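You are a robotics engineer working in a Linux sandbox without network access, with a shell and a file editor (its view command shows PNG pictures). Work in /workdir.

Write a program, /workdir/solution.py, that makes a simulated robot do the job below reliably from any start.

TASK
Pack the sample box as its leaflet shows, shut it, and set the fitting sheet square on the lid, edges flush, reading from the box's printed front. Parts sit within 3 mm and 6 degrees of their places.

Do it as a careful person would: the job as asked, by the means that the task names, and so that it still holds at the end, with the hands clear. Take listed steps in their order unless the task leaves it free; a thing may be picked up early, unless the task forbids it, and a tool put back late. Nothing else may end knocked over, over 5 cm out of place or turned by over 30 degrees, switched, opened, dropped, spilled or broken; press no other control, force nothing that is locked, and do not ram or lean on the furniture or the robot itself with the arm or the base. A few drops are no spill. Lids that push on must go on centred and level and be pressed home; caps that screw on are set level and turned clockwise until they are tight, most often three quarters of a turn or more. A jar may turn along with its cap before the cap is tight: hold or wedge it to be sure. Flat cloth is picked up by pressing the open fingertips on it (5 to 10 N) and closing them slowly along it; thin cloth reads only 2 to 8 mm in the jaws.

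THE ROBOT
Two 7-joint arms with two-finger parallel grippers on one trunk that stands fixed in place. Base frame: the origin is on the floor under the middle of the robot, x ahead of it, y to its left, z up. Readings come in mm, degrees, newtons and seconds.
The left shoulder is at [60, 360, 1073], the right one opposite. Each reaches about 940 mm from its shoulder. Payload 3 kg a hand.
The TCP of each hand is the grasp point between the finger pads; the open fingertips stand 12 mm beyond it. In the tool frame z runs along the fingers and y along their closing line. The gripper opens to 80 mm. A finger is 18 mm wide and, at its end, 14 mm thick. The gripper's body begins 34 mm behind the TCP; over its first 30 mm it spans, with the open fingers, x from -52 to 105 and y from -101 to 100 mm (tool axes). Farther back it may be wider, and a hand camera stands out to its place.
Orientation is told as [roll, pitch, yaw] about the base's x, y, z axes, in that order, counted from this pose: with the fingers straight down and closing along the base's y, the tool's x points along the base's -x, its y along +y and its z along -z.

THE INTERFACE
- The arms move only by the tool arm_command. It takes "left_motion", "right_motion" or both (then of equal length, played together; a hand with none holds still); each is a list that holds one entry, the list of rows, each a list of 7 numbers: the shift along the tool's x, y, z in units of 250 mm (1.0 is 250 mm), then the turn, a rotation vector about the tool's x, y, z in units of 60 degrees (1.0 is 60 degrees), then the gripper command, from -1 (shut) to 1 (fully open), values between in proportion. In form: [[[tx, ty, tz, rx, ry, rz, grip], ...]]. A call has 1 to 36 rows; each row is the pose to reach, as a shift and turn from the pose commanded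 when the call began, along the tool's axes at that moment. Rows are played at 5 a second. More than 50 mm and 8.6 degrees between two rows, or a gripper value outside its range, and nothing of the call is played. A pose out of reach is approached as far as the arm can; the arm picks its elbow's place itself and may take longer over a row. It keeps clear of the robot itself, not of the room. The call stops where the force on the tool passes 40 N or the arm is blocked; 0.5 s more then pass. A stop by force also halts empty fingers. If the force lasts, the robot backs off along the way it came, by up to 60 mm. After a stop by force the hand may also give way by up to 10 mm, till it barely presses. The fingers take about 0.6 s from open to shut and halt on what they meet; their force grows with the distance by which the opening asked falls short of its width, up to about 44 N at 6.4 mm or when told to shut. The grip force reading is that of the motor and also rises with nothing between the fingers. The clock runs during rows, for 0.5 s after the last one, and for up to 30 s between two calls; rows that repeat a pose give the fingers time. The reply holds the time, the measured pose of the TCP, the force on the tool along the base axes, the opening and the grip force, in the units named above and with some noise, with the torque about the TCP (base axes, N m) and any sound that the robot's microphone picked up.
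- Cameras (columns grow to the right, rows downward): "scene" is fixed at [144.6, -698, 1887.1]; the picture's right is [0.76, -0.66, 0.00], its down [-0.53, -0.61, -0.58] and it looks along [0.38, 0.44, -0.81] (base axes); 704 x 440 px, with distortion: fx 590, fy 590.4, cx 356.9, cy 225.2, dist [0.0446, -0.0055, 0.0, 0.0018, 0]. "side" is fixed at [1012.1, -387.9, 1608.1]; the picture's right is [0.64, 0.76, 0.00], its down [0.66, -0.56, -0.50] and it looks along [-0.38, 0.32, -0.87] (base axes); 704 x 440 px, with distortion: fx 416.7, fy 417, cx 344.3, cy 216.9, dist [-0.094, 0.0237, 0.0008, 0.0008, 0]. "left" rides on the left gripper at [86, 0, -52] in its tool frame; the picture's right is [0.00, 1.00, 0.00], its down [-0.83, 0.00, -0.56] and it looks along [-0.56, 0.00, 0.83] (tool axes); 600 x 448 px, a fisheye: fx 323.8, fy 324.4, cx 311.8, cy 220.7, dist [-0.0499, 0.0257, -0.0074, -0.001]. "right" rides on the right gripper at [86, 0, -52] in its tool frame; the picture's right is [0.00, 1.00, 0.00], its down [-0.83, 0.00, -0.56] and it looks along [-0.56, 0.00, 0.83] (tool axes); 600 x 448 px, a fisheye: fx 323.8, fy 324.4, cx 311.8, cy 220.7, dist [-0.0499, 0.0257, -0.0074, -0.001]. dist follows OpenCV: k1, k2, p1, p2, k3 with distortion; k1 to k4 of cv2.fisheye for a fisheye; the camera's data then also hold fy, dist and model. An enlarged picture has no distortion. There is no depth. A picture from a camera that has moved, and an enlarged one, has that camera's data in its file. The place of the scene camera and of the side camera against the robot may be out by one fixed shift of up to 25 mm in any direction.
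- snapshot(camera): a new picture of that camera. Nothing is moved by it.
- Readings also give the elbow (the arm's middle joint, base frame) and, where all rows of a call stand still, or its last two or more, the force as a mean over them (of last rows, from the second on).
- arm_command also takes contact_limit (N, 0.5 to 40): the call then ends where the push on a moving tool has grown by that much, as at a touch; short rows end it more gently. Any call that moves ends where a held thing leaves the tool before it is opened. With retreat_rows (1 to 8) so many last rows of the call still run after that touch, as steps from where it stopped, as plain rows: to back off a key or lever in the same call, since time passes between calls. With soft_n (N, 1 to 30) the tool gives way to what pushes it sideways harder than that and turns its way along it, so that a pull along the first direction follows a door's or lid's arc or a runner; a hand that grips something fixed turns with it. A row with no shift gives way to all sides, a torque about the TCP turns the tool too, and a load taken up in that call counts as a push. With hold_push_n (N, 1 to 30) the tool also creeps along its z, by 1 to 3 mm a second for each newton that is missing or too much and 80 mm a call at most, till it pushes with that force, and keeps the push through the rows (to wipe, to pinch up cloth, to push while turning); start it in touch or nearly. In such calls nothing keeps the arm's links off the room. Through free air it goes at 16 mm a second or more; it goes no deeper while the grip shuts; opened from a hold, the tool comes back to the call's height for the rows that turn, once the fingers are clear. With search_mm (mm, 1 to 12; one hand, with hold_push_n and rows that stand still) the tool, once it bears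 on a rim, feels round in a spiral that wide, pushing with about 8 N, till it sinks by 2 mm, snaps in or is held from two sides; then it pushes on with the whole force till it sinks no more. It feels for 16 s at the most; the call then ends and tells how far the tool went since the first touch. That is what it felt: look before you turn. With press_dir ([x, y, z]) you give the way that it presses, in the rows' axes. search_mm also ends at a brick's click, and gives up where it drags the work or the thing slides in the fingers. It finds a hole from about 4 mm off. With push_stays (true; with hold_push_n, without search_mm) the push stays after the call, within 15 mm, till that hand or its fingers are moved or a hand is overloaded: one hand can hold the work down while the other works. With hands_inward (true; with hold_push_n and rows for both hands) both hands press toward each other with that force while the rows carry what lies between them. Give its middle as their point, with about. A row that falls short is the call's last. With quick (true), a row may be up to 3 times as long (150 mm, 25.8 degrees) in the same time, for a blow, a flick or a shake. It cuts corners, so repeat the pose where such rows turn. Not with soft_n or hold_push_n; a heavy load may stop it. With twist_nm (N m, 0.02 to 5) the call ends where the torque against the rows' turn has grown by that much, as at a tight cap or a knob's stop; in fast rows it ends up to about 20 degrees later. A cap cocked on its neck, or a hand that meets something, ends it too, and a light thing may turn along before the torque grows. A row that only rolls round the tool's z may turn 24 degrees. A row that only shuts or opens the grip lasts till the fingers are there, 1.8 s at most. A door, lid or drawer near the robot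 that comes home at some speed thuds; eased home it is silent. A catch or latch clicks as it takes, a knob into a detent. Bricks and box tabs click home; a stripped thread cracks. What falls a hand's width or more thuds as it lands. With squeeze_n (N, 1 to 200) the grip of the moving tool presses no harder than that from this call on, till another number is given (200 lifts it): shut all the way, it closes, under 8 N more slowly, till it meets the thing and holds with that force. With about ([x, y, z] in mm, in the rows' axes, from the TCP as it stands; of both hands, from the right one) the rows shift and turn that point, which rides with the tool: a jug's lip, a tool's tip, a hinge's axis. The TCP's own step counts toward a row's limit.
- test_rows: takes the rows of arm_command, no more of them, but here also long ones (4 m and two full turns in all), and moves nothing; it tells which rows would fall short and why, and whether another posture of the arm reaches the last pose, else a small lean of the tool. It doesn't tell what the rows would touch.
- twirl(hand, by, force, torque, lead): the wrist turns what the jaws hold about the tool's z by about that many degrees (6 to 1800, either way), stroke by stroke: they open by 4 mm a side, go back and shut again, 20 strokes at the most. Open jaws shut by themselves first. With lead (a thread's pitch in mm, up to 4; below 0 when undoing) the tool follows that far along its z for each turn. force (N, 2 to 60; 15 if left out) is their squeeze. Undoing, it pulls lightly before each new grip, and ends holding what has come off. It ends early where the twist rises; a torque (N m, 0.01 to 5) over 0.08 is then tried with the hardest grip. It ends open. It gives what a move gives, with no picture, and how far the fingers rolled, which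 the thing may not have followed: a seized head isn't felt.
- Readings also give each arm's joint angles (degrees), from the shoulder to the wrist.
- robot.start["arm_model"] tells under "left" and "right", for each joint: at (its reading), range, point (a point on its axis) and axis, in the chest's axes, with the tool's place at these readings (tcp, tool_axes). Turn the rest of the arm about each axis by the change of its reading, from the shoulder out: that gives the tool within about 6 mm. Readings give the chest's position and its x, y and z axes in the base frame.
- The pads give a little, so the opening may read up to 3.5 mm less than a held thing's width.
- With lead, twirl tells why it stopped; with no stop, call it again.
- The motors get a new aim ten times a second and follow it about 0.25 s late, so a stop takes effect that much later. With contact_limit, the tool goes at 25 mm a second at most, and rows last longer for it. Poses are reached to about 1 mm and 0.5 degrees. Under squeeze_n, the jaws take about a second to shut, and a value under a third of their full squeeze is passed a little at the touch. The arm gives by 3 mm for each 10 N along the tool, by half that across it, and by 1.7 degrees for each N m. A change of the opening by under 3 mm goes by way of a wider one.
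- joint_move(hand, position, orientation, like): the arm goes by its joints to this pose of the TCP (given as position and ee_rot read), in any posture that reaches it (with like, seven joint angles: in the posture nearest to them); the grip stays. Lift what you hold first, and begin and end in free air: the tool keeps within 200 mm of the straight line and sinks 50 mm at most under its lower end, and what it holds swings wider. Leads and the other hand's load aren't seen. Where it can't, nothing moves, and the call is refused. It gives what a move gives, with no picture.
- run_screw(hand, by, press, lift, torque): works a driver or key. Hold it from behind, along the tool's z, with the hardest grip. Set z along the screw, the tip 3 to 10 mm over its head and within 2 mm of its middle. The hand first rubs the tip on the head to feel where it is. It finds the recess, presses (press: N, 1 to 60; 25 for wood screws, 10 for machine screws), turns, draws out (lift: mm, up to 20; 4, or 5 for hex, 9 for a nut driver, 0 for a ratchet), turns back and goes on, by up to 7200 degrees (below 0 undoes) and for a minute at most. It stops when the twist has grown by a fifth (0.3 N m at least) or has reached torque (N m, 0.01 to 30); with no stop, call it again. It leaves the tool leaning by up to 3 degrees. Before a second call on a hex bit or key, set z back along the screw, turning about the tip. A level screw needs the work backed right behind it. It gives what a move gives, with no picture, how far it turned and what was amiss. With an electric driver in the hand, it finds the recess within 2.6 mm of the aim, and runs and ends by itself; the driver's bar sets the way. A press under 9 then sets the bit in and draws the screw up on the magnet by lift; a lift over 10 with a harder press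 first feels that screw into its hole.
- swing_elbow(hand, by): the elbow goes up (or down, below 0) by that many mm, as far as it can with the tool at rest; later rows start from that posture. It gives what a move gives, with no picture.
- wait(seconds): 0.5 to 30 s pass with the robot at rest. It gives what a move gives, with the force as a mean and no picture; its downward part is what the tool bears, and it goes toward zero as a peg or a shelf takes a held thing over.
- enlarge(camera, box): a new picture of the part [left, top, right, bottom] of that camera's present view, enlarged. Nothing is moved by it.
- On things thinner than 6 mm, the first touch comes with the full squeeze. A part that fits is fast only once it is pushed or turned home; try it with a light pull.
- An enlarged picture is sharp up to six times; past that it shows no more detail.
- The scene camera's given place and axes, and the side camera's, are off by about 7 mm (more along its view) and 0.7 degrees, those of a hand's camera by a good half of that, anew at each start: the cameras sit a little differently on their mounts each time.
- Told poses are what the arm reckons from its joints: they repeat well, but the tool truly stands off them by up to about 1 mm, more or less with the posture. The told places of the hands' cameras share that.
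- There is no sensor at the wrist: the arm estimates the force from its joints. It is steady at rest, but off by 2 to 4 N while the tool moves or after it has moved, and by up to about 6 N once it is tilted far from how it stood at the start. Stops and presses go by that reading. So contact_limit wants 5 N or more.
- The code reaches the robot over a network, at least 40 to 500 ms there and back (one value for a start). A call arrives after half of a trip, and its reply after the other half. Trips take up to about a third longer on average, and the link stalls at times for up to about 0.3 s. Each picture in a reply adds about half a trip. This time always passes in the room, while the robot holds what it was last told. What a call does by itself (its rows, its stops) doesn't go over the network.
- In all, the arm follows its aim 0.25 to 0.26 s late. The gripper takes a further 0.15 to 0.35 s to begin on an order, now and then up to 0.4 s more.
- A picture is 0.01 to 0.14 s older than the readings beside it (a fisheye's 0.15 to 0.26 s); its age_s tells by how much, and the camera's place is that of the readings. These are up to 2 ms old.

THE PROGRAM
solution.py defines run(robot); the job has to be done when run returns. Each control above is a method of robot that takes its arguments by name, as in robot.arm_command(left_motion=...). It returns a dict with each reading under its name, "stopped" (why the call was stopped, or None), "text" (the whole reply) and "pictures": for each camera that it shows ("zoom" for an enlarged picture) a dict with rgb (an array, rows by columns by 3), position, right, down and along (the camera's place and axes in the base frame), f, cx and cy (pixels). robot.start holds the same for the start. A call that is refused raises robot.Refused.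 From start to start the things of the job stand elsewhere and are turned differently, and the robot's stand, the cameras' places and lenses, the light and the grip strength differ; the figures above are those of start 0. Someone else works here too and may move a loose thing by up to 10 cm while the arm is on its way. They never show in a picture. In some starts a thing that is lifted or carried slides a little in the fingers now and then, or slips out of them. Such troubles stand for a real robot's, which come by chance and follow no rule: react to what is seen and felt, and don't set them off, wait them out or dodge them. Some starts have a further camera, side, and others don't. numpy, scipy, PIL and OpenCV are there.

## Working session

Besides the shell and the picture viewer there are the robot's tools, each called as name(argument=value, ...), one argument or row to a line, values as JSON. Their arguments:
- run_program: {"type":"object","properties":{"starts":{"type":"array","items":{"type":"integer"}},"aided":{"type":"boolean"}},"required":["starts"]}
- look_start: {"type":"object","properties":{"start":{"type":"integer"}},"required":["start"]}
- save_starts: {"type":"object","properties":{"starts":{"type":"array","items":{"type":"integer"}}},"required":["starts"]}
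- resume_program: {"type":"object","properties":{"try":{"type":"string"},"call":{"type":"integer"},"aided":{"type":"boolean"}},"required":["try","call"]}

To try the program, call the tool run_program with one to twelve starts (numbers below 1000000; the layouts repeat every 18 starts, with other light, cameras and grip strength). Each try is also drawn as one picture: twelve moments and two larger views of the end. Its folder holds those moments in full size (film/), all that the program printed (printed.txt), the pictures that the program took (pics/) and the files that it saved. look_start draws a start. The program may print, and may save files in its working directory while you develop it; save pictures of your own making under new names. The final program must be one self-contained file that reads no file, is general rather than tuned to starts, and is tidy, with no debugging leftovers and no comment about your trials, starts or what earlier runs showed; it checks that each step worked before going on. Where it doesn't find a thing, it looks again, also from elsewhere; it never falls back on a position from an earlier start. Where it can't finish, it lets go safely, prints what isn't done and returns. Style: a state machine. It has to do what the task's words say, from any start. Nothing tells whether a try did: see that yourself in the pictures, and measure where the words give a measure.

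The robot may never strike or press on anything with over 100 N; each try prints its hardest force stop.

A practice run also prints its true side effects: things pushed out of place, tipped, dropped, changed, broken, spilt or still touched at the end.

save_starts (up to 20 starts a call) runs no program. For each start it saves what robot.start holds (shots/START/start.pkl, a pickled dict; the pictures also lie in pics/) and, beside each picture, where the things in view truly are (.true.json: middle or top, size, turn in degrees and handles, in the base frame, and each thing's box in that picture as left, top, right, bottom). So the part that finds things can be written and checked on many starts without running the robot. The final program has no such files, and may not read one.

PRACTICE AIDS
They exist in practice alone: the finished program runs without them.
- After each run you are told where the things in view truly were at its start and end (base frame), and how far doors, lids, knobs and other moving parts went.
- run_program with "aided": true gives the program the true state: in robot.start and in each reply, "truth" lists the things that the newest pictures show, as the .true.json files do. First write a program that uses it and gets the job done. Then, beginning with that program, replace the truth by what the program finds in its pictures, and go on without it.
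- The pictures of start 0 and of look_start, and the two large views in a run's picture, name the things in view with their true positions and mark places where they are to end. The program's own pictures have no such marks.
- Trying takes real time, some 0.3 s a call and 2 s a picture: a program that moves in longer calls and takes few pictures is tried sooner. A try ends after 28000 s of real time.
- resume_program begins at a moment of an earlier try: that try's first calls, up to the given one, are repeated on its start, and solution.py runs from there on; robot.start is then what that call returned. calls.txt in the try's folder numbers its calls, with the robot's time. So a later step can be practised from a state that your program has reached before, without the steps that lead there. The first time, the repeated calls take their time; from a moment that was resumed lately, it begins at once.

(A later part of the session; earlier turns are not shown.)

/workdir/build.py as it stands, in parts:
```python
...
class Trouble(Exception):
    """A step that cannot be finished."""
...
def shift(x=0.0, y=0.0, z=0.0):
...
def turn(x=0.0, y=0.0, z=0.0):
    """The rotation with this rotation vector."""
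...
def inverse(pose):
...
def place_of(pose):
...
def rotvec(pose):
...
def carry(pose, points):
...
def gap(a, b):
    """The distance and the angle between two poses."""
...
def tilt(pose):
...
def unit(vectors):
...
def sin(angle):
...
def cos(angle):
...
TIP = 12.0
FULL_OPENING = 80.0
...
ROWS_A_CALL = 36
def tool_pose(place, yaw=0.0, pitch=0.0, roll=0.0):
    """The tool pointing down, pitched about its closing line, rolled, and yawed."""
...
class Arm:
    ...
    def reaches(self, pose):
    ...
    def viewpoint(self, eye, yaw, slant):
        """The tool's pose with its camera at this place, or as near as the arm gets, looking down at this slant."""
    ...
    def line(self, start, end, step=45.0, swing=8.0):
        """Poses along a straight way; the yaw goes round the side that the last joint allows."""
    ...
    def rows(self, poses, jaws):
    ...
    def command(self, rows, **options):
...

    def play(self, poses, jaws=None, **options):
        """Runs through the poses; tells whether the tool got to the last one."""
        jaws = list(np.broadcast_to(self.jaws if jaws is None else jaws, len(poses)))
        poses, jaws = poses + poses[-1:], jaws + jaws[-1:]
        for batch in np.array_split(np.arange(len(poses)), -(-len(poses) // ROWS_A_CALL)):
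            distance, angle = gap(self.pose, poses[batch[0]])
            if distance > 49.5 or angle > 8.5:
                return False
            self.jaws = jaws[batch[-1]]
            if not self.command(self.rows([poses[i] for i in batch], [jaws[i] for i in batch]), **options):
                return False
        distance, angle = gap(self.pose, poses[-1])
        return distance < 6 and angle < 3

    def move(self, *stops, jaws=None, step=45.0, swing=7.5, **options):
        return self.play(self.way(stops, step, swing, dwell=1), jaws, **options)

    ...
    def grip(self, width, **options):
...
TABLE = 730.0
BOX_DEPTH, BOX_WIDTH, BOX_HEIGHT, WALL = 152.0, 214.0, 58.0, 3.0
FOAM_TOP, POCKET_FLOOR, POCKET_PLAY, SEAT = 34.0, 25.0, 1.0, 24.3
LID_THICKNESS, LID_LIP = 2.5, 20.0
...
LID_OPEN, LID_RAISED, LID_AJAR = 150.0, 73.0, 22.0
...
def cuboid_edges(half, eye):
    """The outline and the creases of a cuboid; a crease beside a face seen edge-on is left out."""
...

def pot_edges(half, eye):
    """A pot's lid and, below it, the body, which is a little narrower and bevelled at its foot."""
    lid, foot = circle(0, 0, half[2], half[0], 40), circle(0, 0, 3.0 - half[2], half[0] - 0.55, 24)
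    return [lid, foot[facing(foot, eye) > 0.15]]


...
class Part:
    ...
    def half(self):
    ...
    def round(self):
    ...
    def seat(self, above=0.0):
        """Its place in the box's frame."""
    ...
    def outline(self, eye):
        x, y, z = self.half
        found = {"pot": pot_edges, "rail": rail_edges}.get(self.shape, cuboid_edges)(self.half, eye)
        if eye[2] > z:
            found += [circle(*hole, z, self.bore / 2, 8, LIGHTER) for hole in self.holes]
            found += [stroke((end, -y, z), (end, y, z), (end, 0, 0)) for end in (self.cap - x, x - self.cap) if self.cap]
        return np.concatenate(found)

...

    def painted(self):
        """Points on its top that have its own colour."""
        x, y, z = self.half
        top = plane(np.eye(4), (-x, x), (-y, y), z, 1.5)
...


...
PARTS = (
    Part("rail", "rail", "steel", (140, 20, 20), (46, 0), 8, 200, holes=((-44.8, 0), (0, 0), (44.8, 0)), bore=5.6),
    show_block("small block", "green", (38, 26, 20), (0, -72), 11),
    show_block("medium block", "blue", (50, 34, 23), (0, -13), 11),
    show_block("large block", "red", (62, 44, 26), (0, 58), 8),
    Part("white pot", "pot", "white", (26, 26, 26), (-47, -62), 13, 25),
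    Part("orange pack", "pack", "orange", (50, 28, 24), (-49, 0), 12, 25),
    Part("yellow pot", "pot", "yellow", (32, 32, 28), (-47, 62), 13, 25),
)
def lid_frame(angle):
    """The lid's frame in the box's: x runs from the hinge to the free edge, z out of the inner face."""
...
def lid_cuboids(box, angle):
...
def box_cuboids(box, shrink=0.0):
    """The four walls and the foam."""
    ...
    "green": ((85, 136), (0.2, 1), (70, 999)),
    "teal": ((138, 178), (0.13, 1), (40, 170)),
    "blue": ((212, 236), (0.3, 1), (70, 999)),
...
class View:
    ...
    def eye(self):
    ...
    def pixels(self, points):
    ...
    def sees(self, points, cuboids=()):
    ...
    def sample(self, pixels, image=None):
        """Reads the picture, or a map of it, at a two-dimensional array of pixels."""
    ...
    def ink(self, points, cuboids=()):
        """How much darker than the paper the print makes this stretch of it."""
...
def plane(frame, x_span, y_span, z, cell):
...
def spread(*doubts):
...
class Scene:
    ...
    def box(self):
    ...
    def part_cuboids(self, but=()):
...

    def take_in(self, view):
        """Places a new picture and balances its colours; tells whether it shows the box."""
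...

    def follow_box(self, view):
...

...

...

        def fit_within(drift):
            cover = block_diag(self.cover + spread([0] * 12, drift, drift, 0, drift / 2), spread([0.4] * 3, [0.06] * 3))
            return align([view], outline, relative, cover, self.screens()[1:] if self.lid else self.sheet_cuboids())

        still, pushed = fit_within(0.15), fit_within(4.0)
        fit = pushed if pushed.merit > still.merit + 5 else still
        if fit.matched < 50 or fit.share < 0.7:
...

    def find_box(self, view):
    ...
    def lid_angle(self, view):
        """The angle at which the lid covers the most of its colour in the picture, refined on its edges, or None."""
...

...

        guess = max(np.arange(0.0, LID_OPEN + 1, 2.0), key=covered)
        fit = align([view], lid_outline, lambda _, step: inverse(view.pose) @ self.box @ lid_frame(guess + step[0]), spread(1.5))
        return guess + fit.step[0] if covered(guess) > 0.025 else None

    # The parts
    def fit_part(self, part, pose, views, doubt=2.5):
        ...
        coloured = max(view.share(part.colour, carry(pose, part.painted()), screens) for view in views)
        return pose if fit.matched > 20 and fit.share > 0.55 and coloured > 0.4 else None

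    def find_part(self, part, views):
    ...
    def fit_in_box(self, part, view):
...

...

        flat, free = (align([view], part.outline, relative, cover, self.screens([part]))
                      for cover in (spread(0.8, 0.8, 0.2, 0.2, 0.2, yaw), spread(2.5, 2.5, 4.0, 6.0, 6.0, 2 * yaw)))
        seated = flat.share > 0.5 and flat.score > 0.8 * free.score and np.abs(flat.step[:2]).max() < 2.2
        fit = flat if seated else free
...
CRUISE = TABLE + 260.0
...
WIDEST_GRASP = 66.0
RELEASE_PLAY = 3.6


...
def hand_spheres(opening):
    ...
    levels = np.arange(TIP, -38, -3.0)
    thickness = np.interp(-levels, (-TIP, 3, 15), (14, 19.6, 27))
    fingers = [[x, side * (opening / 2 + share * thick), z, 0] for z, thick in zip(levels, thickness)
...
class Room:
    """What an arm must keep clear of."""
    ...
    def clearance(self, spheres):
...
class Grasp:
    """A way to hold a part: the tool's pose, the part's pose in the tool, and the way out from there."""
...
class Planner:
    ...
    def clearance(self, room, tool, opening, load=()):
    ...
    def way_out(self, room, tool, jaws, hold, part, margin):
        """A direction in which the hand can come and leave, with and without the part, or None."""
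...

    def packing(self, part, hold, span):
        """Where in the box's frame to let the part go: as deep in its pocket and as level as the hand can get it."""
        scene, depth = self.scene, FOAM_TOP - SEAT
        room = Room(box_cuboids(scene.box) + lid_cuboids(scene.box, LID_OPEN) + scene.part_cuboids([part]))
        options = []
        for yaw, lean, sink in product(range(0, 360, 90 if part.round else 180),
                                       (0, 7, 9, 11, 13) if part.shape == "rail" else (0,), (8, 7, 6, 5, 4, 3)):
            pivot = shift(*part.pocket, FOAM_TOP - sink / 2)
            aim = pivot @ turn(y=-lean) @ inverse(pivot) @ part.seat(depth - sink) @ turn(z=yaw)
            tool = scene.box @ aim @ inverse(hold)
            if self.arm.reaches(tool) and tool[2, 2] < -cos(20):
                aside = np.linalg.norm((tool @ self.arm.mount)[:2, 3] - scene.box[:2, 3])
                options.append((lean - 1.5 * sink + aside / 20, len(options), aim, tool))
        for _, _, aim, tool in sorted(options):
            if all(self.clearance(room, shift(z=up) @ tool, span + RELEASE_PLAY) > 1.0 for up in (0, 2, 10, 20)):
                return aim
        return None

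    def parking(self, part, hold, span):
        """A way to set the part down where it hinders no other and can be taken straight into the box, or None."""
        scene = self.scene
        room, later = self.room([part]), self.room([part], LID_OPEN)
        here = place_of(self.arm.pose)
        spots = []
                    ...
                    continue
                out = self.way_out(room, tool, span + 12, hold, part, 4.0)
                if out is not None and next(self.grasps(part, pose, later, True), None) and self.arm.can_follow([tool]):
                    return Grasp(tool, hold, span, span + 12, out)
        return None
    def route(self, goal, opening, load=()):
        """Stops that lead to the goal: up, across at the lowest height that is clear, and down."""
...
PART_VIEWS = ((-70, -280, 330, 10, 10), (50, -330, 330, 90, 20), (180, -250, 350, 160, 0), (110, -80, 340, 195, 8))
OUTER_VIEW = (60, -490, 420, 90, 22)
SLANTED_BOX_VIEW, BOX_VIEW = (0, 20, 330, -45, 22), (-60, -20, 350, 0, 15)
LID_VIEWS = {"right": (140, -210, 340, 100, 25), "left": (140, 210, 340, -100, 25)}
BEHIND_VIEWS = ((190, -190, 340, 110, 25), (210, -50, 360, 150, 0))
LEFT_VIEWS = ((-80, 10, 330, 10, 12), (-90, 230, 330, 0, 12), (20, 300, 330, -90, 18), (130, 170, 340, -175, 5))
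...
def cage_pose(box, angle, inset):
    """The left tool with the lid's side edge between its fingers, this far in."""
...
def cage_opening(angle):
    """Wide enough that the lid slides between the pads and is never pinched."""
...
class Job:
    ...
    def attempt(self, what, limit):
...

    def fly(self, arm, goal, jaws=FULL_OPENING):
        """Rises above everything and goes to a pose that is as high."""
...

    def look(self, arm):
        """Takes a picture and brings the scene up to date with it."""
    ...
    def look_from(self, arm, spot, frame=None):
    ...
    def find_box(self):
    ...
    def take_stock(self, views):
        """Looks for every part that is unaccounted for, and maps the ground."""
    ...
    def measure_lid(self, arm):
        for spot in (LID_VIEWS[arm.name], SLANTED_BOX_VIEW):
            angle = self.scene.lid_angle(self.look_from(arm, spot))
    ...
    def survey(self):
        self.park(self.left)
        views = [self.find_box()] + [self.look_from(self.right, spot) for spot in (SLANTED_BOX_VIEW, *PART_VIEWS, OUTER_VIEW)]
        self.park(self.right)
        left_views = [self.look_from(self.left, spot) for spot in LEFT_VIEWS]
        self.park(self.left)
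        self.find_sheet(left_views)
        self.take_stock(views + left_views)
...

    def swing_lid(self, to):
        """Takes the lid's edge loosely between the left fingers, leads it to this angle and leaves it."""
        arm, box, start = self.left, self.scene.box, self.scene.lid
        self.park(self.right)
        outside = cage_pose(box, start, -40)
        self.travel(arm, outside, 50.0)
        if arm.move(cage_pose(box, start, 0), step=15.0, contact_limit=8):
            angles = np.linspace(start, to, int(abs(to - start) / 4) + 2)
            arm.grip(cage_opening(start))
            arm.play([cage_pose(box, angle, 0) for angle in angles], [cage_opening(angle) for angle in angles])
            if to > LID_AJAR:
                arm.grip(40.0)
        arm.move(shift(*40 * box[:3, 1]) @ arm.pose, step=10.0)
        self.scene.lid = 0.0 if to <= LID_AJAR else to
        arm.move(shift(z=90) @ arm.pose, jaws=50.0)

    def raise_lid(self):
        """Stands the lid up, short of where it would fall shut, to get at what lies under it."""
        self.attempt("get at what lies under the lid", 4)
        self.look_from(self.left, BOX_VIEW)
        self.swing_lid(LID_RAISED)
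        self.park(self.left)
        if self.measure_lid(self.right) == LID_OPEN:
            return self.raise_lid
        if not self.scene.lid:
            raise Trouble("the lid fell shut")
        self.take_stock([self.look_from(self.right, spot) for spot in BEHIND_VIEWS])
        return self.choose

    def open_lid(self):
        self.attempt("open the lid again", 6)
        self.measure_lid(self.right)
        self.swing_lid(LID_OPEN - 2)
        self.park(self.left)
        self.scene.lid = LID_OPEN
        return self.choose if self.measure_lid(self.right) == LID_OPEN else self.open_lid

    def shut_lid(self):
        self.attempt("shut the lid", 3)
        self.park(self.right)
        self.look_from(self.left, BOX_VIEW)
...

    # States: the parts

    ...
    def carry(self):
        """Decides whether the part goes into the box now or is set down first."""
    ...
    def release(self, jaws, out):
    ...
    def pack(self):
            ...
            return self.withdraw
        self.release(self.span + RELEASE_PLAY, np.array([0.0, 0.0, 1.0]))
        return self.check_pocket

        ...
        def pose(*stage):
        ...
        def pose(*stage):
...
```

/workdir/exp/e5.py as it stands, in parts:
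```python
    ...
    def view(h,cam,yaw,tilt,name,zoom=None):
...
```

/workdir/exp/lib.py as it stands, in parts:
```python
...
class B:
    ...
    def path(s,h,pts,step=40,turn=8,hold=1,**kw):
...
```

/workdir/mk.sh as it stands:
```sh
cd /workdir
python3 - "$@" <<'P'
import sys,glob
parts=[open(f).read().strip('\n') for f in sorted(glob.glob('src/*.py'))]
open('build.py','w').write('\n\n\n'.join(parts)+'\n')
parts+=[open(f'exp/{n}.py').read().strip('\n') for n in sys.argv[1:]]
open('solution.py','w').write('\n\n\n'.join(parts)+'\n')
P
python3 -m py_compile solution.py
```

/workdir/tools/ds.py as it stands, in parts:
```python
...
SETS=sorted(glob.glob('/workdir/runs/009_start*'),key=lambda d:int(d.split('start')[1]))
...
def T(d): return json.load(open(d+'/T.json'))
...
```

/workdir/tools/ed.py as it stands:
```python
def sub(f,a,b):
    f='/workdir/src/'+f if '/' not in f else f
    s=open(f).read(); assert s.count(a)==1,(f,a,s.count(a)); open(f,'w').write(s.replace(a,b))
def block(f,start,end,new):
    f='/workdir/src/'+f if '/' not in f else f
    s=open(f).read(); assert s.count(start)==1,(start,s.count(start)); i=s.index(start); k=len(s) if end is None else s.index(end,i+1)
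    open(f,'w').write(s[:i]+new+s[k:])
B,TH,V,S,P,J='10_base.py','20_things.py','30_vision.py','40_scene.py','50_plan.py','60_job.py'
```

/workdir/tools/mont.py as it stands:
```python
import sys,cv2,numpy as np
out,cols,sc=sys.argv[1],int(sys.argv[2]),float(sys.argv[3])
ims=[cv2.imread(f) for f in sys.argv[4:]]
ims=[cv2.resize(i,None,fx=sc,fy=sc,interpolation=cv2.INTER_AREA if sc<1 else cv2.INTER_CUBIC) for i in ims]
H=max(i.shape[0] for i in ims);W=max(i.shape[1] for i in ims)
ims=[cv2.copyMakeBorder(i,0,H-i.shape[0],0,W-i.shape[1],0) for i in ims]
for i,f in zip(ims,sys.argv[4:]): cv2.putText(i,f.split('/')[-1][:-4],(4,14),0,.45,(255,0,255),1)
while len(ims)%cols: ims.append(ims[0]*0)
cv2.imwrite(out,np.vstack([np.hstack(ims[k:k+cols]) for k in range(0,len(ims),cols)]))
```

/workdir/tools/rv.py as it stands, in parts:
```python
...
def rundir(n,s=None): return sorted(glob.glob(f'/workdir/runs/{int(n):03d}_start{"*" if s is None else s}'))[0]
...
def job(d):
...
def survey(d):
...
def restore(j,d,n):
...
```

```bash
cd /workdir && cat exp/e6.py; for r in 013 014 015 016 017 018 019 020; do echo == $r; cut -c1-170 runs/${r}_start2/printed.txt | tail -22; done | head -150
```

```text
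np.set_printoptions(precision=2,suppress=True,linewidth=200)
def run(robot):
    j=Job(robot); arm=j.right; j.park(j.left); TM=[0,0]
    def tr(n):
        for c in('right','side','scene'):
            t={x['name']:x for x in robot.snapshot(camera=c)['truth']}
            if n in t: return t[n]['centre']
    def gy(): return tr('medium show block')[1]
    def rows(ws,dz=0,**k):
        arm.jaws=ws[-1]; r=robot.arm_command(right_motion=[[[0,0,-dz*(i+1)/len(ws)/250,0,0,0,w/40-1] for i,w in enumerate(ws)]],**k); arm.read(r); TM[:]=TM[1],r['time_s']; return r
    p=tool_pose((574,-249,TABLE+24),75+180)if 0 else tool_pose((574,-249,TABLE+24),75-180)
    j.fly(arm,shift(z=150)@p); arm.move(shift(z=40)@p,jaws=50.); arm.move(p,step=10.); arm.grip(0.)
    q=tool_pose((492,-55,TABLE+24.5),0); arm.move(shift(z=100)@p,shift(z=100)@q,shift(z=20)@q); arm.move(q,step=8.); arm.grip(55.); arm.move(shift(z=60)@q)
    p=tool_pose((486,23,TABLE+24),0); arm.move(shift(z=60)@p); arm.move(p,step=10.); arm.grip(0.); S=-1; first=True
    T=[('3.6 hang',0,2,3.6,{}),('3.6',0,0,3.6,{}),('3.6',0,0,3.6,{}),('5',0,0,5,{}),('6.5',0,0,6.5,{}),('8',0,0,8,{}),('10',0,0,10,{}),('ask27',27,0,3.6,{}),('ask27',27,0,5,{}),('ask24',24,0,3.6,{}),('ask30',30,0,3.6,{}),
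       ('s25',0,0,3.6,dict(squeeze_n=25)),('s25 hang',0,2,3.6,{}),('s25 6',0,0,6,{}),('s8',0,0,3.6,dict(squeeze_n=8)),('s200 hang',0,2,3.6,dict(squeeze_n=200)),('s200',0,0,3.6,{})]
    for tag,ask,hang,play,k in T:
        if not first: rows([ask,ask],**k)
        first=False; z=arm.pose[2,3]; g=gy(); S=1 if g>-55 else -1
        goal=tool_pose((492,g+S*(17+16+16+4),z+hang),0)
        if (arm.pose[1,3]-g)*S<0: arm.move(shift(z=35)@arm.pose,shift(z=35)@goal)
        arm.move(goal,step=10.); arm.move(shift(y=-S*6)@goal,step=1.5); h=gy()
        w=arm.opening; rows([arm.jaws]); r=rows([32+play]); dt=TM[1]-TM[0]
        print(f'{tag:10s} w {w} -> {arm.opening} touched {abs(h-g)} peak {w+2*abs(gy()-h):.0f} dt {dt:.1f}',r.get('stopped') or '',r['text'][:0])
    print(r['text'][:600])
    arm.grip(45.); arm.move(shift(z=60)@arm.pose)
== 013
up 1.4 41.8 0.2 ([648.0, -9.0, 759.0], [697.0, -15.0, 764.0])
41.5 z0 0.9 41.8 0.0 
43 z0 1.4 42.9 0.0 
46.6 z0 1.2 46.6 0.1 
51 z0 1.0 50.7 0.1 
57 z0 1.2 57.0 0.0 
68 z0 1.1 67.7 0.0 
66 z0 1.3 65.9 0.0 
60 z0 1.2 59.9 0.1 
41.5 z-1 1.3 41.8 0.0 
Traceback (most recent call last):
  File "solution.py", line 1680, in run
    if z: show('   ',robot.snapshot(camera='left'))
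          ~~~~^^^^^^^^^^^^^^^^^^^^^^^^^^^^^^^^^^^^^
  File "solution.py", line 1671, in show
    print(tag,round(r['time_s']-T[0],2),r['right_gripper_width'],r['right_gripper_force'],o); T[0]=r['time_s']
                    ~^^^^^^^^^^
KeyError: 'time_s'
== 014
243.4 33.7 41.7 [646.7, -22.1, 785.1] [1.9, 0.8, 0.1] [648.0, -9.0, 759.0] [693.0, -15.0, 764.0] [647.0, -23.0, 773.0]
244.8 33.7 24.6 [646.7, -22.1, 784.5] [1.7, 1.1, 0.2] [648.0, -9.0, 759.0] [693.0, -15.0, 764.0] [647.0, -23.0, 772.0]
246.1 34.0 13.2 [646.8, -22.1, 785.0] [1.5, 1.0, -0.6] [648.0, -9.0, 759.0] [693.0, -15.0, 764.0] [647.0, -23.0, 773.0]
247.7 35.1 0.3 [646.9, -22.1, 784.5] [1.9, 0.0, 0.5] [649.0, -9.0, 759.0] [697.0, -15.0, 764.0] [647.0, -22.0, 765.0]
249.1 38.1 0.1 [646.8, -22.1, 784.5] [1.8, 0.1, 0.4] [649.0, -9.0, 759.0] [697.0, -15.0, 764.0] [647.0, -22.0, 765.0]
250.4 42.2 0.1 [646.8, -22.1, 784.5] [1.4, 0.5, 0.8] [649.0, -9.0, 759.0] [697.0, -15.0, 764.0] [647.0, -22.0, 765.0]
== 015
placed lost
pushed lost
  before lost
20->28 lost
  before lost
20->24.5 lost
  before lost
20->23.6 lost
  before lost
20->22 lost
  before lost
0->8 lost
  before lost
0->20 lost
== 016
first w 79.9 outer -52.59 moved 0.2 [ 2.5  -0.36 90.25]
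pushed w 20.0 outer 13.19 moved -1.7 [ -0.62 -36.19  16.59]
20->28 w 28.1 outer 16.73 moved -6.4 [ -0.77 -43.78  16.65]
20->24.5 w 24.1 outer 13.51 moved -0.6 [  0.21 -38.56  17.39]
20->23.6 w 24.1 outer 13.05 moved -0.0 [  0.54 -38.1   18.47]
20->22 w 21.8 outer 15.69 moved -2.1 [  0.72 -39.59  16.74]
0->8 w 8.1 outer 18.91 moved -9.0 [ -0.45 -35.96  16.62]
0->20 w 20.0 outer 13.89 moved -9.2 [ -0.07 -36.89  17.41]
== 017
none [(19.8, 20.0), (17.1, 20.0), (19.9, 20.0), (17.1, 20.0)]
0>8 x2 lost
0>8 x2 [(20.8, 8.1), (21.3, 8.1), None, (13.9, 8.1)]
0>8 x1 [(21.3, 8.1), (18.6, 8.1), (20.6, 8.1), (18.1, 8.1)]
20>28 x1 lost
20>28 x1 [(20.9, 28.1), (18.1, 28.1), None, (5.6, 28.1)]
20>28 moving lost
20>28 moving [(21.6, 28.1), (19.6, 28.1), None, (14.8, 28.1)]
ramp [(19.5, 27.4), (17.4, 27.4), (18.7, 28.1), (16.8, 28.1)]
20>24 [(20.7, 24.1), (17.4, 24.1), (20.1, 24.1), (18.8, 24.1)]
20>25.5 [(20.0, 25.2), (18.2, 25.2), (20.5, 25.2), (18.6, 25.2)]
20>33 lost
20>33 lost
20>33 [None, (3.6, 32.9), None, (4.1, 32.9)]
== 018
243.8 33.7 40.6 [646.4, -22.1, 787.9] [2.5, -0.2, 0.2] [648.0, -9.0, 759.0] [693.0, -15.0, 764.0] [647.0, -23.0, 775.0]
245.2 37.7 0.0 [646.5, -22.1, 787.9] [1.6, -0.7, 0.5] [648.0, -9.0, 759.0] [693.0, -15.0, 764.0] [647.0, -23.0, 765.0]
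246.1 37.7 0.2 [646.4, -22.1, 787.8] [1.4, -0.8, 0.5] [648.0, -9.0, 759.0] [693.0, -15.0, 764.0] [647.0, -23.0, 765.0]
248.4 37.7 0.0 [646.8, -21.8, 780.6] [1.6, -0.3, 0.3] [648.0, -9.0, 759.0] [693.0, -15.0, 764.0] [647.0, -23.0, 765.0]
249.6 33.7 40.7 [646.6, -21.8, 780.7] [0.8, 1.0, 0.3] [648.0, -9.0, 759.0] [693.0, -15.0, 764.0] [647.0, -23.0, 765.0]
251.0 37.7 0.1 [646.7, -21.8, 780.7] [1.4, 1.0, 1.6] [648.0, -9.0, 759.0] [697.0, -15.0, 764.0] [647.0, -23.0, 765.0]
252.4 40.7 0.1 [646.6, -21.7, 780.7] [1.4, 0.9, 1.5] [648.0, -9.0, 759.0] [697.0, -15.0, 764.0] [647.0, -23.0, 765.0]
== 019
24.8
plain x 530.1 gauge 575.0 -> 578.0 w 24.8 -> 29.6
wide x 534.3 gauge 579.0 -> 584.0 w 24.4 -> 32.6
weak x 539.9 gauge 585.0 -> 593.0 w 24.4 -> 29.6
ramp x 549.3 gauge 594.0 -> 602.0 w 24.4 -> 29.2
moving x 557.7 gauge 603.0 -> 611.0 w 24.4 -> 29.6
weak ramp x 566.4 gauge 612.0 -> 620.0 w 24.4 -> 29.6
plain x 576.9 gauge 622.0 -> 630.0 w 24.8 -> 29.6
== 020
s25 6      w 30.7 -> 37.7 touched 0.0 peak 47 dt 1.4  
s8         w 31.1 -> 37.4 touched 0.0 peak 47 dt 1.8  
s200 hang  w 30.3 -> 35.5 touched 0.0 peak 44 dt 1.1  
s200       w 30.3 -> 35.5 touched 0.0 peak 44 dt 1.2  
time_s: 171.0
left_position: [416.1, 399.5, 1097.5]
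left_ee_rot: [0.0, 0.0, 0.0]
left_contact_force: [-0.3, 1.0, 0.3]
left_mean force: [-0.09, 0.93, 0.09]
left_moment: [-0.14, 0.01, 0.04]
left_gripper_width: 79.9
left_gripper_force: 0.2
left_joint angles: [0.5, -35.5, -6.0, 148.2, -3.8, 67.2, -2.9]
left_elbow: [-57.0, 370.1, 1377.9]
right_position: [492.8, -4.9, 761.2]
right_ee_rot: [-0.3, -0.1, 0.4]
right_contact_force: [0.6, -0.9, -0.4]
right_mean force: [0.49, -0.99, -0.28]
right_moment: [0.24, 0.32, 0.09]
right_gripper_width: 35.5
right_gripper_force: 0.0
right_joint angles: [34.3, 34.1, 4
```

```bash
cd /workdir && grep -n "lid\|STOP\|short" runs/012_start8/printed.txt | cut -c1-190 | head -30; grep -n "find rail" runs/012_start*/printed.txt | cut -c1-120 | head -30
```

```text
40:#86 t=151 raise_lid 
41:  #87 short left [135.89   5.54] joints [-0.4, 18.6, 30.8, 101.9, -1.3, 73.7, 36.2] F [-0.3, -0.8, -0.9] w 80.0
42:  #89 STOP stopped in row 3 (right hand): the force on the tool passed its limit at 40 N (the readings are from after the stop); the commanded pose is now the measured one
43:  #89 short right [368.68  18.06] joints [5.6, 24.7, 22.4, 92.7, -3.3, 80.9, 24.1] F [0.1, -0.4, -0.9] w 79.7
44:  #90 STOP stopped in row 6 (left hand): the force on the tool passed its limit at 47 N (the readings are from after the stop) (hand on the other arm); the commanded pose is now the measu
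45:  #90 short left [294.5  128.22] joints [-1.0, 22.0, 34.3, 97.1, -3.6, 78.7, 41.7] F [-0.4, -0.1, -0.3] w 49.9
46:  #91 STOP stopped in row 2 (left hand): the force on the tool changed by as much as was asked; the commanded pose now lies on the row's line, as far along as the tool got
47:  #91 short left [286.13 128.55] joints [-29.0, 76.7, 99.6, 90.7, -60.4, 107.1, 74.3] F [-1.9, 2.1, -0.4] w 49.9
48:  #95 short right [17.29  3.85] joints [-0.3, 44.5, 28.4, 67.3, -29.2, 77.1, -75.3] F [-0.4, -0.3, 0.5] w 79.7
49:   v096 lid 150.2 150.0
50:#96 t=175 raise_lid 
51:  #97 short left [44.3   1.95] joints [-15.4, 65.9, 82.1, 75.7, -48.9, 96.2, 66.2] F [1.5, -0.5, -0.4] w 80.0
52:   v109 lid None 74.3
53:   v111 lid 69.2 74.3
56:#115 t=225 open_lid 
57:   v117 lid None 74.3
58:   v119 lid 69.1 74.3
59:   v131 lid 150.5 150.0
81:Not done: pack the rail, pack the small block, pack the medium block, pack the large block, pack the white pot, pack the orange pack, pack the yellow pot, shut the lid, set the sheet on t
runs/012_start0/printed.txt:4:   find rail [ 218. -270.   10.] v024
runs/012_start0/printed.txt:25:   find rail False v061
runs/012_start0/printed.txt:26:   find rail False v063
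runs/012_start0/printed.txt:28:   find rail [252. -53.  10.] v065
runs/012_start0/printed.txt:30:   find rail False v067
runs/012_start0/printed.txt:31:   find rail False v069
runs/012_start0/printed.txt:33:   find rail [252. -53.  10.] v071
runs/012_start0/printed.txt:35:   find rail False v073
runs/012_start0/printed.txt:36:   find rail False v075
runs/012_start0/printed.txt:38:   find rail [252. -53.  10.] v077
runs/012_start0/printed.txt:40:   find rail False v079
runs/012_start0/printed.txt:41:   find rail False v081
runs/012_start0/printed.txt:43:   find rail [252. -53.  10.] v083
runs/012_start0/printed.txt:45:   find rail False v085
runs/012_start0/printed.txt:46:   find rail False v087
runs/012_start0/printed.txt:48:   find rail [252. -53.  10.] v089
runs/012_start2/printed.txt:3:   find rail [ 183. -184.   10.] v024
runs/012_start8/printed.txt:4:   find rail [ 141. -261.   10.] v024
runs/012_start8/printed.txt:33:   find rail False v078
runs/012_start8/printed.txt:34:   find rail False v080
runs/012_start8/printed.txt:36:   find rail False v082
runs/012_start8/printed.txt:37:   find rail False v084
runs/012_start8/printed.txt:38:   find rail False v086
runs/012_start8/printed.txt:39:   find rail False v086
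runs/012_start8/printed.txt:55:   find rail False v115
runs/012_start8/printed.txt:61:   find rail False v133
runs/012_start8/printed.txt:62:   find rail False v135
runs/012_start8/printed.txt:64:   find rail [ 259. -332.   10.] v137
runs/012_start8/printed.txt:66:   find rail False v139
runs/012_start8/printed.txt:67:   find rail False v141
```

```bash
cd /workdir && rm -f /tmp/a.png; D=runs/012_start8; python3 tools/mont.py /tmp/a.png 2 0.9 $D/v109.png $D/v111.png $D/v137.png runs/012_start0/v065.png
```

```text
(no output)
```

View /tmp/a.png

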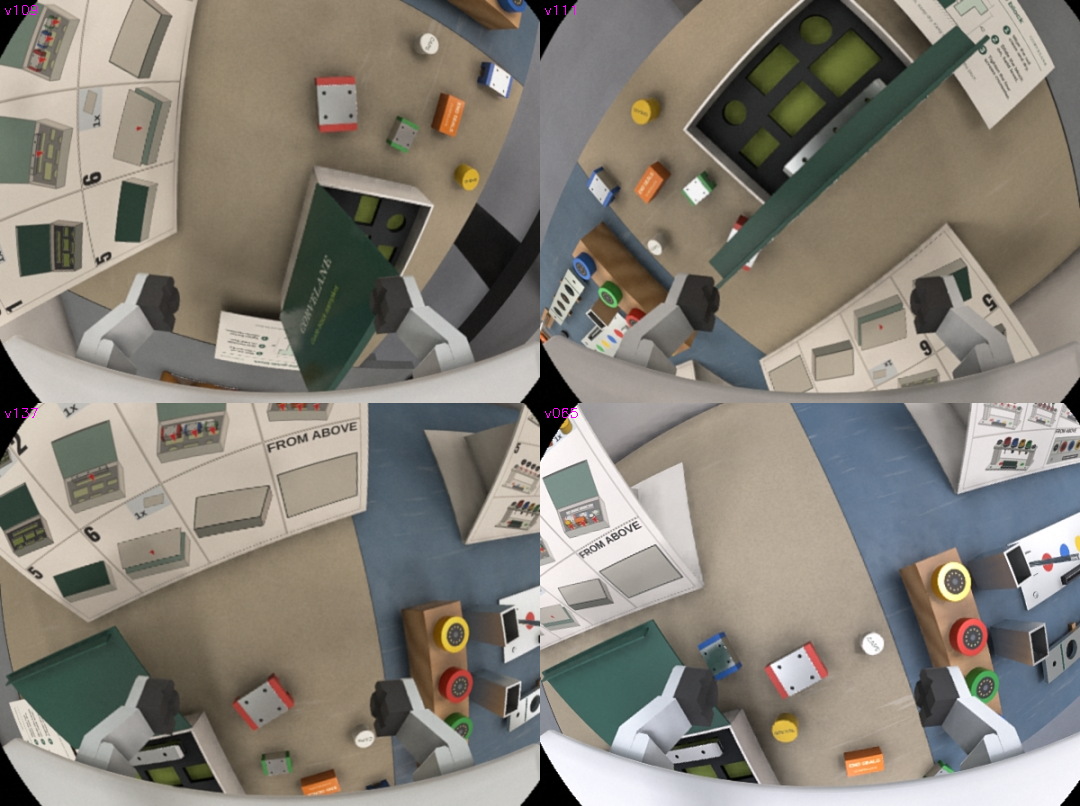

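```bash
cd /workdir && cat > /tmp/c.py <<'E'
import sys; sys.path.insert(0,'/workdir/tools')
from rv import *
d=rundir(12,8); j=job(d)
for n in ('v109','v111','v117','v119','v131','v096'):
    v,m=restore(j,d,n); sc=j.scene; ok=sc.take_in(v)
    t={x['name']:x for x in m['truth']}['sample box lid']['now']
    face = plane(np.eye(4), (5, BOX_DEPTH-5), (5 - BOX_WIDTH / 2, BOX_WIDTH / 2-5), -LID_THICKNESS / 2, 4.0).reshape(-1, 3)
    p=carry(sc.box@lid_frame(t),face); p=p[v.sees(p)]
    h=v.sample(v.pixels(p)[None],v.hsv)[0]
    print(n,ok,t,sc.lid_angle(v),np.percentile(h,[5,25,50,75,95],axis=0).T.round(2).tolist(), sc.bench['right'])
E
python3 /tmp/c.py; ls runs/00[2-8]*/ | head -80 | tr '\n' ' '
```

```text
v109 True 74.3 None [[87.55, 118.9, 131.66, 142.42, 158.59], [0.09, 0.22, 0.26, 0.31, 0.37], [66.32, 68.56, 70.69, 76.25, 118.88]] [132.76 119.41  98.65]
v111 True 74.3 69.18750437085451 [[124.36, 138.09, 147.91, 153.42, 156.63], [0.15, 0.18, 0.21, 0.25, 0.28], [88.54, 92.61, 96.31, 101.73, 110.09]] [134.9  121.54 100.68]
v117 True 74.3 None [[85.7, 118.44, 131.74, 141.87, 158.17], [0.09, 0.21, 0.26, 0.3, 0.36], [66.88, 68.88, 70.76, 76.34, 116.54]] [145.73 131.43 108.8 ]
v119 True 74.3 69.14703865063649 [[136.03, 143.98, 149.75, 153.56, 156.24], [0.16, 0.19, 0.22, 0.24, 0.27], [88.66, 91.95, 95.6, 99.5, 110.17]] [144.66 130.54 108.02]
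v131 True 150.0 150.45653849093807 [[155.34, 156.97, 157.99, 158.95, 160.45], [0.27, 0.29, 0.3, 0.32, 0.33], [79.1, 92.02, 94.26, 96.82, 101.68]] [130.39 116.86  96.22]
v096 True 150.0 150.18484340535392 [[155.51, 156.98, 157.87, 158.73, 160.07], [0.27, 0.28, 0.3, 0.31, 0.33], [90.91, 107.43, 109.17, 111.37, 116.29]] [129.22 116.31  95.88]
runs/002_start0/: calls.txt film film.png pics printed.txt solution.py  runs/003_start0/: box0.json box0.png box1.json box1.png box2.json box2.png box3.json box3.png box4.json box4.png box5.json box5.png calls.txt film film.png fing0.json fing0.png fing20.json fing20.png fit.json handA.json handA.png handB.json handB.png handC.json handC.png handD.json handD.png handE.json handE.png handF.json handF.png large_show.json large_show.png pics printed.txt sample_rail.json sample_rail.png small_show.json small_show.png solution.py yellow_grease.json yellow_grease.png  runs/004_start0/: calls.txt film film.png l0.json l0.png l100.json l100.png l125.json l125.png l45.json l45.png l75.json l75.png pics printed.txt solution.py  runs/005_start0/: calls.txt film film.png l0.json l0.png pics printed.txt s0.json 
```

```bash
cd /workdir && cat > /tmp/e.py <<'E'
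import sys; sys.path.insert(0,'/workdir/tools')
from ed import *
# arm: robust batches
block(B,"    def play(self, poses","    def move(self",'''    def play(self, poses, jaws=None, **options):
        """Runs through the poses; tells whether the tool got to the last one."""
        steps = list(zip(poses, np.broadcast_to(self.jaws if jaws is None else jaws, len(poses))))
        steps.append(steps[-1])
        while steps:
            steps = [(pose, steps[0][1]) for pose in self.line(self.pose, steps[0][0], 49.0, 8.4)[:-1]] + steps
            batch, steps = steps[:ROWS_A_CALL], steps[ROWS_A_CALL:]
            self.jaws = batch[-1][1]
            if not self.command(self.rows(*zip(*batch)), **options) or gap(self.pose, batch[-1][0])[0] > 150:
                return False
        distance, angle = gap(self.pose, poses[-1])
        return distance < 6 and angle < 3

''')
# things
sub(TH,'''        found = {"pot": pot_edges, "rail": rail_edges}.get(self.shape, cuboid_edges)(self.half, eye)
''','''        found = {"pot": pot_edges, "rail": rail_edges, "block": cuboid_edges, "pack": pack_edges}[self.shape](self.half, eye)
''')
sub(TH,'''def pot_edges(''','''def pack_edges(half, eye):
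    """The pack is a carton, a shade smaller than its nominal size."""
    return cuboid_edges(half - [0.45, 0.45, 0.3], eye)


def pot_edges(''')
sub(TH,"(0, -72), 11)","(0, -72), 10)"); sub(TH,"(0, -13), 11)","(0, -13), 8)"); sub(TH,"(0, 58), 8)","(0, 58), 9)")
sub(TH,"(-47, -62), 13, 25)","(-47, -62), 12, 25)"); sub(TH,"(-49, 0), 12, 25)","(-49, 0), 11, 25)"); sub(TH,"(-47, 62), 13, 25)","(-47, 62), 11, 25)")
sub(V,'"teal": ((138, 178), (0.13, 1), (40, 170))','"teal": ((105, 180), (0.12, 1), (35, 170))')
# scene
sub(S,"fit = pushed if pushed.merit > still.merit + 5 else still","fit = pushed if pushed.merit > still.merit + 3 else still")
sub(S,'''    def take_in(self, view):''','''    def doubt_box(self, push):
        self.cover = self.cover + spread([0] * 12, push, push, 0, push / 3)

    def take_in(self, view):''')
sub(S,'''        def fit_within(drift):
            cover = block_diag(self.cover + spread([0] * 12, drift, drift, 0, drift / 2), spread([0.4] * 3, [0.06] * 3))''','''        def fit_within(drift):
            cover = block_diag(self.cover + spread([0] * 12, drift, drift, 0, drift / 2), spread([0.4] * 3, [0.06] * 3))''')
sub(S,'''        guess = max(np.arange(0.0, LID_OPEN + 1, 2.0), key=covered)
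''','''        guess = max(np.arange(0.0, LID_OPEN + 1, 2.0), key=covered)
        if abs(unit(carry(inverse(self.box @ lid_frame(guess)), view.eye))[2]) < sin(12):
            return None
''')
sub(S,'''        return pose if fit.matched > 20 and fit.share > 0.55 and coloured > 0.4 else None
''','''        drilled = part.shape != "rail" or max(view.ink(carry(pose, part.spots()), screens) for view in views) > 0.1
        return pose if fit.matched > 20 and fit.share > 0.55 and coloured > 0.4 and drilled else None
''')
sub(TH,'''    def painted(self):''','''    def spots(self):
        """Points on its top, in the holes and on either side of them."""
        return np.array([(x + aside, y, self.half[2]) for x, y in self.holes for aside in (-1.5 * self.bore, 0, 1.5 * self.bore)])

    def painted(self):''')
sub(S,'''for cover in (spread(0.8, 0.8, 0.2, 0.2, 0.2, yaw), spread(2.5, 2.5, 4.0, 6.0, 6.0, 2 * yaw)))
        seated = flat.share > 0.5 and flat.score > 0.8 * free.score and np.abs(flat.step[:2]).max() < 2.2''','''for cover in (spread(1.3, 1.3, 0.2, 0.2, 0.2, yaw), spread(2.5, 2.5, 4.0, 6.0, 6.0, 2 * yaw)))
        seated = flat.share > 0.5 and flat.score > 0.8 * free.score and np.linalg.norm(flat.step[:2]) < 2.7''')
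# plan
sub(P,"RELEASE_PLAY = 3.6\n","RELEASE_SWING = 15.0  # by this much the jaws spring open as they let go\n")
sub(P,"np.interp(-levels, (-TIP, 3, 15), (14, 19.6, 27))","np.interp(-levels, (-TIP, 11, 15, 20), (14, 18.6, 21, 27))")
block(P,"    def packing(self","    def parking(self",'''    def packing(self, part, hold, span):
        """Where in the box's frame to let the part go: as deep in its pocket as leaves the jaws room to open.

        The rail lies so near the back wall that the hand has to lean away from it.
        """
        scene, depth, rail = self.scene, FOAM_TOP - SEAT, part.shape == "rail"
        room = Room(box_cuboids(scene.box) + lid_cuboids(scene.box, LID_OPEN) + scene.part_cuboids([part]))
        options = []
        for yaw, lean, sink in product(range(0, 360, 90 if part.round else 180), (10, 12) if rail else (0,), (8, 7, 6, 5, 4, 3)):
            pivot = shift(*part.pocket, FOAM_TOP - sink / 2)
            aim = pivot @ turn(y=-lean) @ inverse(pivot) @ part.seat(depth - sink) @ turn(z=yaw)
            tool = scene.box @ aim @ inverse(hold)
            if self.arm.reaches(tool) and tool[2, 2] < -cos(20):
                aside = np.linalg.norm((tool @ self.arm.mount)[:2, 3] - scene.box[:2, 3])
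                options.append((lean - 1.5 * sink + aside / 20, len(options), aim, tool))
        for opening, margin in ((span, 1.0),) if rail else ((span + RELEASE_SWING, 0.5), (span + RELEASE_SWING, -0.8)):
            for _, _, aim, tool in sorted(options):
                if self.clearance(room, tool, opening) > margin and all(
                        self.clearance(room, shift(z=up) @ tool, span) > 0.5 for up in (0, 10, 20)):
                    return aim
        return None

''')
sub(P,'''                out = self.way_out(room, tool, span + 12, hold, part, 4.0)
''','''                jaws = min(span + RELEASE_SWING, FULL_OPENING)
                out = self.way_out(room, tool, jaws, hold, part, 4.0)
''')
sub(P,"return Grasp(tool, hold, span, span + 12, out)","return Grasp(tool, hold, span, jaws, out)")
# job
block(J,"    def fly(self","    def look(self",'''    def soar(self, arm, goal, jaws):
        """Rises above everything and goes to a pose that is as high."""
        rise = CRUISE - arm.pose[2, 3]
        if rise > 30:
            arm.move(shift(z=rise) @ arm.pose)
        return arm.move(goal, jaws=jaws)

    def park(self, arm):
        goal = arm.viewpoint(np.array([330, 400 * arm.side, TABLE + 420]), 0, tilt(arm.mount))
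        for _ in range(2):
            if gap(arm.pose, goal)[0] > 30:
                self.soar(arm, goal, arm.jaws)
        return gap(arm.pose, goal)[0] < 100

    def make_room(self, arm):
        """Only one arm at a time works over the bench."""
        if not self.park(self.left if arm is self.right else self.right):
            raise Trouble("one arm is in the way of the other")

    def fly(self, arm, goal):
        self.make_room(arm)
        return self.soar(arm, goal, FULL_OPENING)

    def travel(self, arm, goal, jaws=None, load=()):
        self.make_room(arm)
        opening = arm.opening if jaws is None else max(jaws, arm.opening)
        return arm.move(*self.planners[arm].route(goal, opening, load), jaws=jaws, step=25.0 if load else 40.0)

''')
sub(J,'''        self.park(self.left)
        views = [self.find_box()] + [self.look_from(self.right, spot) for spot in (SLANTED_BOX_VIEW, *PART_VIEWS, OUTER_VIEW)]
        self.park(self.right)
        left_views = [self.look_from(self.left, spot) for spot in LEFT_VIEWS]
        self.park(self.left)
''','''        views = [self.find_box()] + [self.look_from(self.right, spot) for spot in (SLANTED_BOX_VIEW, *PART_VIEWS, OUTER_VIEW)]
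        left_views = [self.look_from(self.left, spot) for spot in LEFT_VIEWS]
''')
sub(J,"for spot in (LID_VIEWS[arm.name], SLANTED_BOX_VIEW):","for spot in (LID_VIEWS[arm.name], FRONT_VIEW):")
sub(J,"SLANTED_BOX_VIEW, BOX_VIEW = (0, 20, 330, -45, 22), (-60, -20, 350, 0, 15)","SLANTED_BOX_VIEW, BOX_VIEW, FRONT_VIEW = (0, 20, 330, -45, 22), (-60, -20, 350, 0, 15), (-170, 0, 320, 0, 35)")
block(J,"    def swing_lid(self","    # States: the parts",'''    def swing_lid(self, to):
        """Takes the lid's edge loosely between the left fingers, leads it to this angle and leaves it."""
        arm, scene = self.left, self.scene
        self.look_from(arm, LID_VIEWS["left"])
        box, start = scene.box, scene.lid
        if not self.travel(arm, cage_pose(box, start, -40), 50.0):
            return
        if arm.move(cage_pose(box, start, 0), step=15.0, contact_limit=8):
            angles = np.linspace(start, to, int(abs(to - start) / 4) + 2)
            arm.grip(cage_opening(start))
            arm.play([cage_pose(box, angle, 0) for angle in angles], [cage_opening(angle) for angle in angles])
            if to > LID_AJAR:
                arm.grip(40.0)
            scene.lid = 0.0 if to <= LID_AJAR else LID_OPEN if to > LID_OPEN - 10 else to
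        arm.move(shift(*40 * box[:3, 1]) @ arm.pose, step=10.0)
        arm.move(shift(z=90) @ arm.pose, jaws=50.0)
        scene.doubt_box(2.0)

    def raise_lid(self):
        """Stands the lid up, short of where it would fall shut, to get at what lies under it."""
        self.attempt("get at what lies under the lid", 4)
        self.swing_lid(LID_RAISED)
        if self.measure_lid(self.right) == LID_OPEN:
            return self.raise_lid
        if not self.scene.lid:
            raise Trouble("the lid fell shut")
        self.take_stock([self.look_from(self.right, spot) for spot in BEHIND_VIEWS])
        return self.choose

    def open_lid(self):
        self.attempt("open the lid again", 6)
        self.swing_lid(LID_OPEN - 2)
        return self.choose if self.measure_lid(self.left) == LID_OPEN else self.open_lid

    def shut_lid(self):
        self.attempt("shut the lid", 3)
        self.swing_lid(LID_AJAR)
        return self.shut_lid if self.measure_lid(self.left) else self.locate_sheet

''')
sub(J,'''        self.release(self.span + RELEASE_PLAY, np.array([0.0, 0.0, 1.0]))
''','''        self.release(self.span + RELEASE_SWING - 2, np.array([0.0, 0.0, 1.0]))
        scene.doubt_box(3.0 if part.shape == "rail" else 0.7)
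''')
E
python3 /tmp/e.py && sh mk.sh dbg && cat tools/t8.py | head -40; cat > /tmp/c.py <<'E'
import sys; sys.path.insert(0,'/workdir/tools')
from rv import *
d=rundir(12,2); j,views=survey(d); sc=j.scene; sc.loose={}
for p in PARTS:
    for pitch in (0,12,-12):
        span=p.size[0] if p.shape=='pack' else p.size[1]
        hold=inverse(tool_pose((0,0,p.half[2]+TIP-p.depth),90 if p.shape=='pack' else 0,pitch))
        a=j.planner.packing(p,hold,span)
        print(p.name,pitch,None if a is None else (place_of(inverse(p.seat())@a),rotvec(inverse(p.seat())@a)))
    sc.packed[p]=p.seat()
for d in SETS+[rundir(12,0),rundir(12,8)]:
    pass
E
python3 /tmp/c.py
```

```text
import sys; sys.path.insert(0,'/workdir/tools')
from ds import *
import pickle
class RB: pass
def setup(d):
    s=int(d.split('start')[1]); rb=RB(); rb.start=pickle.load(open(f'/workdir/shots/{s}/start.pkl','rb'))
    j=Job(rb); sc=j.scene; Tt=T(d); views=[]
    for n in ['R0','R1','R3','R4','R5','R6','L0','L1','L2','L3']:
        v=loadview(f'{d}/{n}'); sc.take_in(v); views.append(v)
    j.find_sheet(views[6:]); j.take_stock(views)
    for p in PARTS:
        if p not in sc.loose: sc.loose[p]=truepose(Tt[TN[p]],p)
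    return j,views,Tt
if __name__=='__main__':
  ims=[]
  for d in SETS:
    j,views,Tt=setup(d); sc=j.scene; g=sc.ground
    g.distance(np.zeros(3)); H=(g.distances<0).sum(2)*6
    im=cv2.applyColorMap(np.uint8(np.clip(H,0,255)),cv2.COLORMAP_JET); im[(H==0)&g.bench]=(120,150,170); im=cv2.resize(im,None,fx=3,fy=3,interpolation=0)
    for n,t in Tt.items():
        if 'size' in t:
            c=carry(inverse(g.frame)@shift(*t['centre'])@turn(z=t['yaw']),np.array([[1,1,0],[1,-1,0],[-1,-1,0],[-1,1,0]])*t['size']/2)
            cv2.polylines(im,[np.int32((c[:,1::-1]-[MAP_ZONE[1][0],MAP_ZONE[0][0]])/2+1)],True,(255,255,255))
    ims.append(im[::-1,::-1])
  cv2.imwrite('/tmp/a.png',np.vstack([np.hstack(ims[k:k+3]) for k in(0,3,6)]))
rail 0 (array([-0.  ,  1.22,  3.59]), array([-10.,  -0.,   0.]))
rail 12 (array([-0.  ,  1.3 ,  4.59]), array([-10.,  -0.,   0.]))
rail -12 (array([-0.  ,  1.3 ,  4.59]), array([-10.,  -0.,   0.]))
small block 0 (array([0. , 0. , 4.7]), array([0., 0., 0.]))
small block 12 (array([0. , 0. , 6.7]), array([0., 0., 0.]))
small block -12 (array([0. , 0. , 2.7]), array([0., 0., 0.]))
medium block 0 (array([0. , 0. , 5.7]), array([0., 0., 0.]))
medium block 12 (array([0. , 0. , 6.7]), array([0., 0., 0.]))
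medium block -12 (array([0. , 0. , 6.7]), array([0., 0., 0.]))
large block 0 (array([0. , 0. , 3.7]), array([0., 0., 0.]))
large block 12 (array([0. , 0. , 5.7]), array([0., 0., 0.]))
large block -12 (array([0. , 0. , 5.7]), array([0., 0., 0.]))
white pot 0 (array([0. , 0. , 1.7]), array([ 0.,  0., 90.]))
white pot 12 (array([0. , 0. , 1.7]), array([ 0.,  0., 90.]))
white pot -12 (array([0. , 0. , 1.7]), array([ 0.,  0., 90.]))
orange pack 0 (array([0. , 0. , 1.7]), array([0., 0., 0.]))
orange pack 12 (array([0. , 0. , 3.7]), array([0., 0., 0.]))
orange pack -12 (array([0. , 0. , 3.7]), array([0., 0., 0.]))
yellow pot 0 (array([0. , 0. , 3.7]), array([ 0.,  0., 90.]))
yellow pot 12 (array([0. , 0. , 5.7]), array([ 0.,  0., 90.]))
yellow pot -12 (array([0. , 0. , 5.7]), array([ 0.,  0., 90.]))
```

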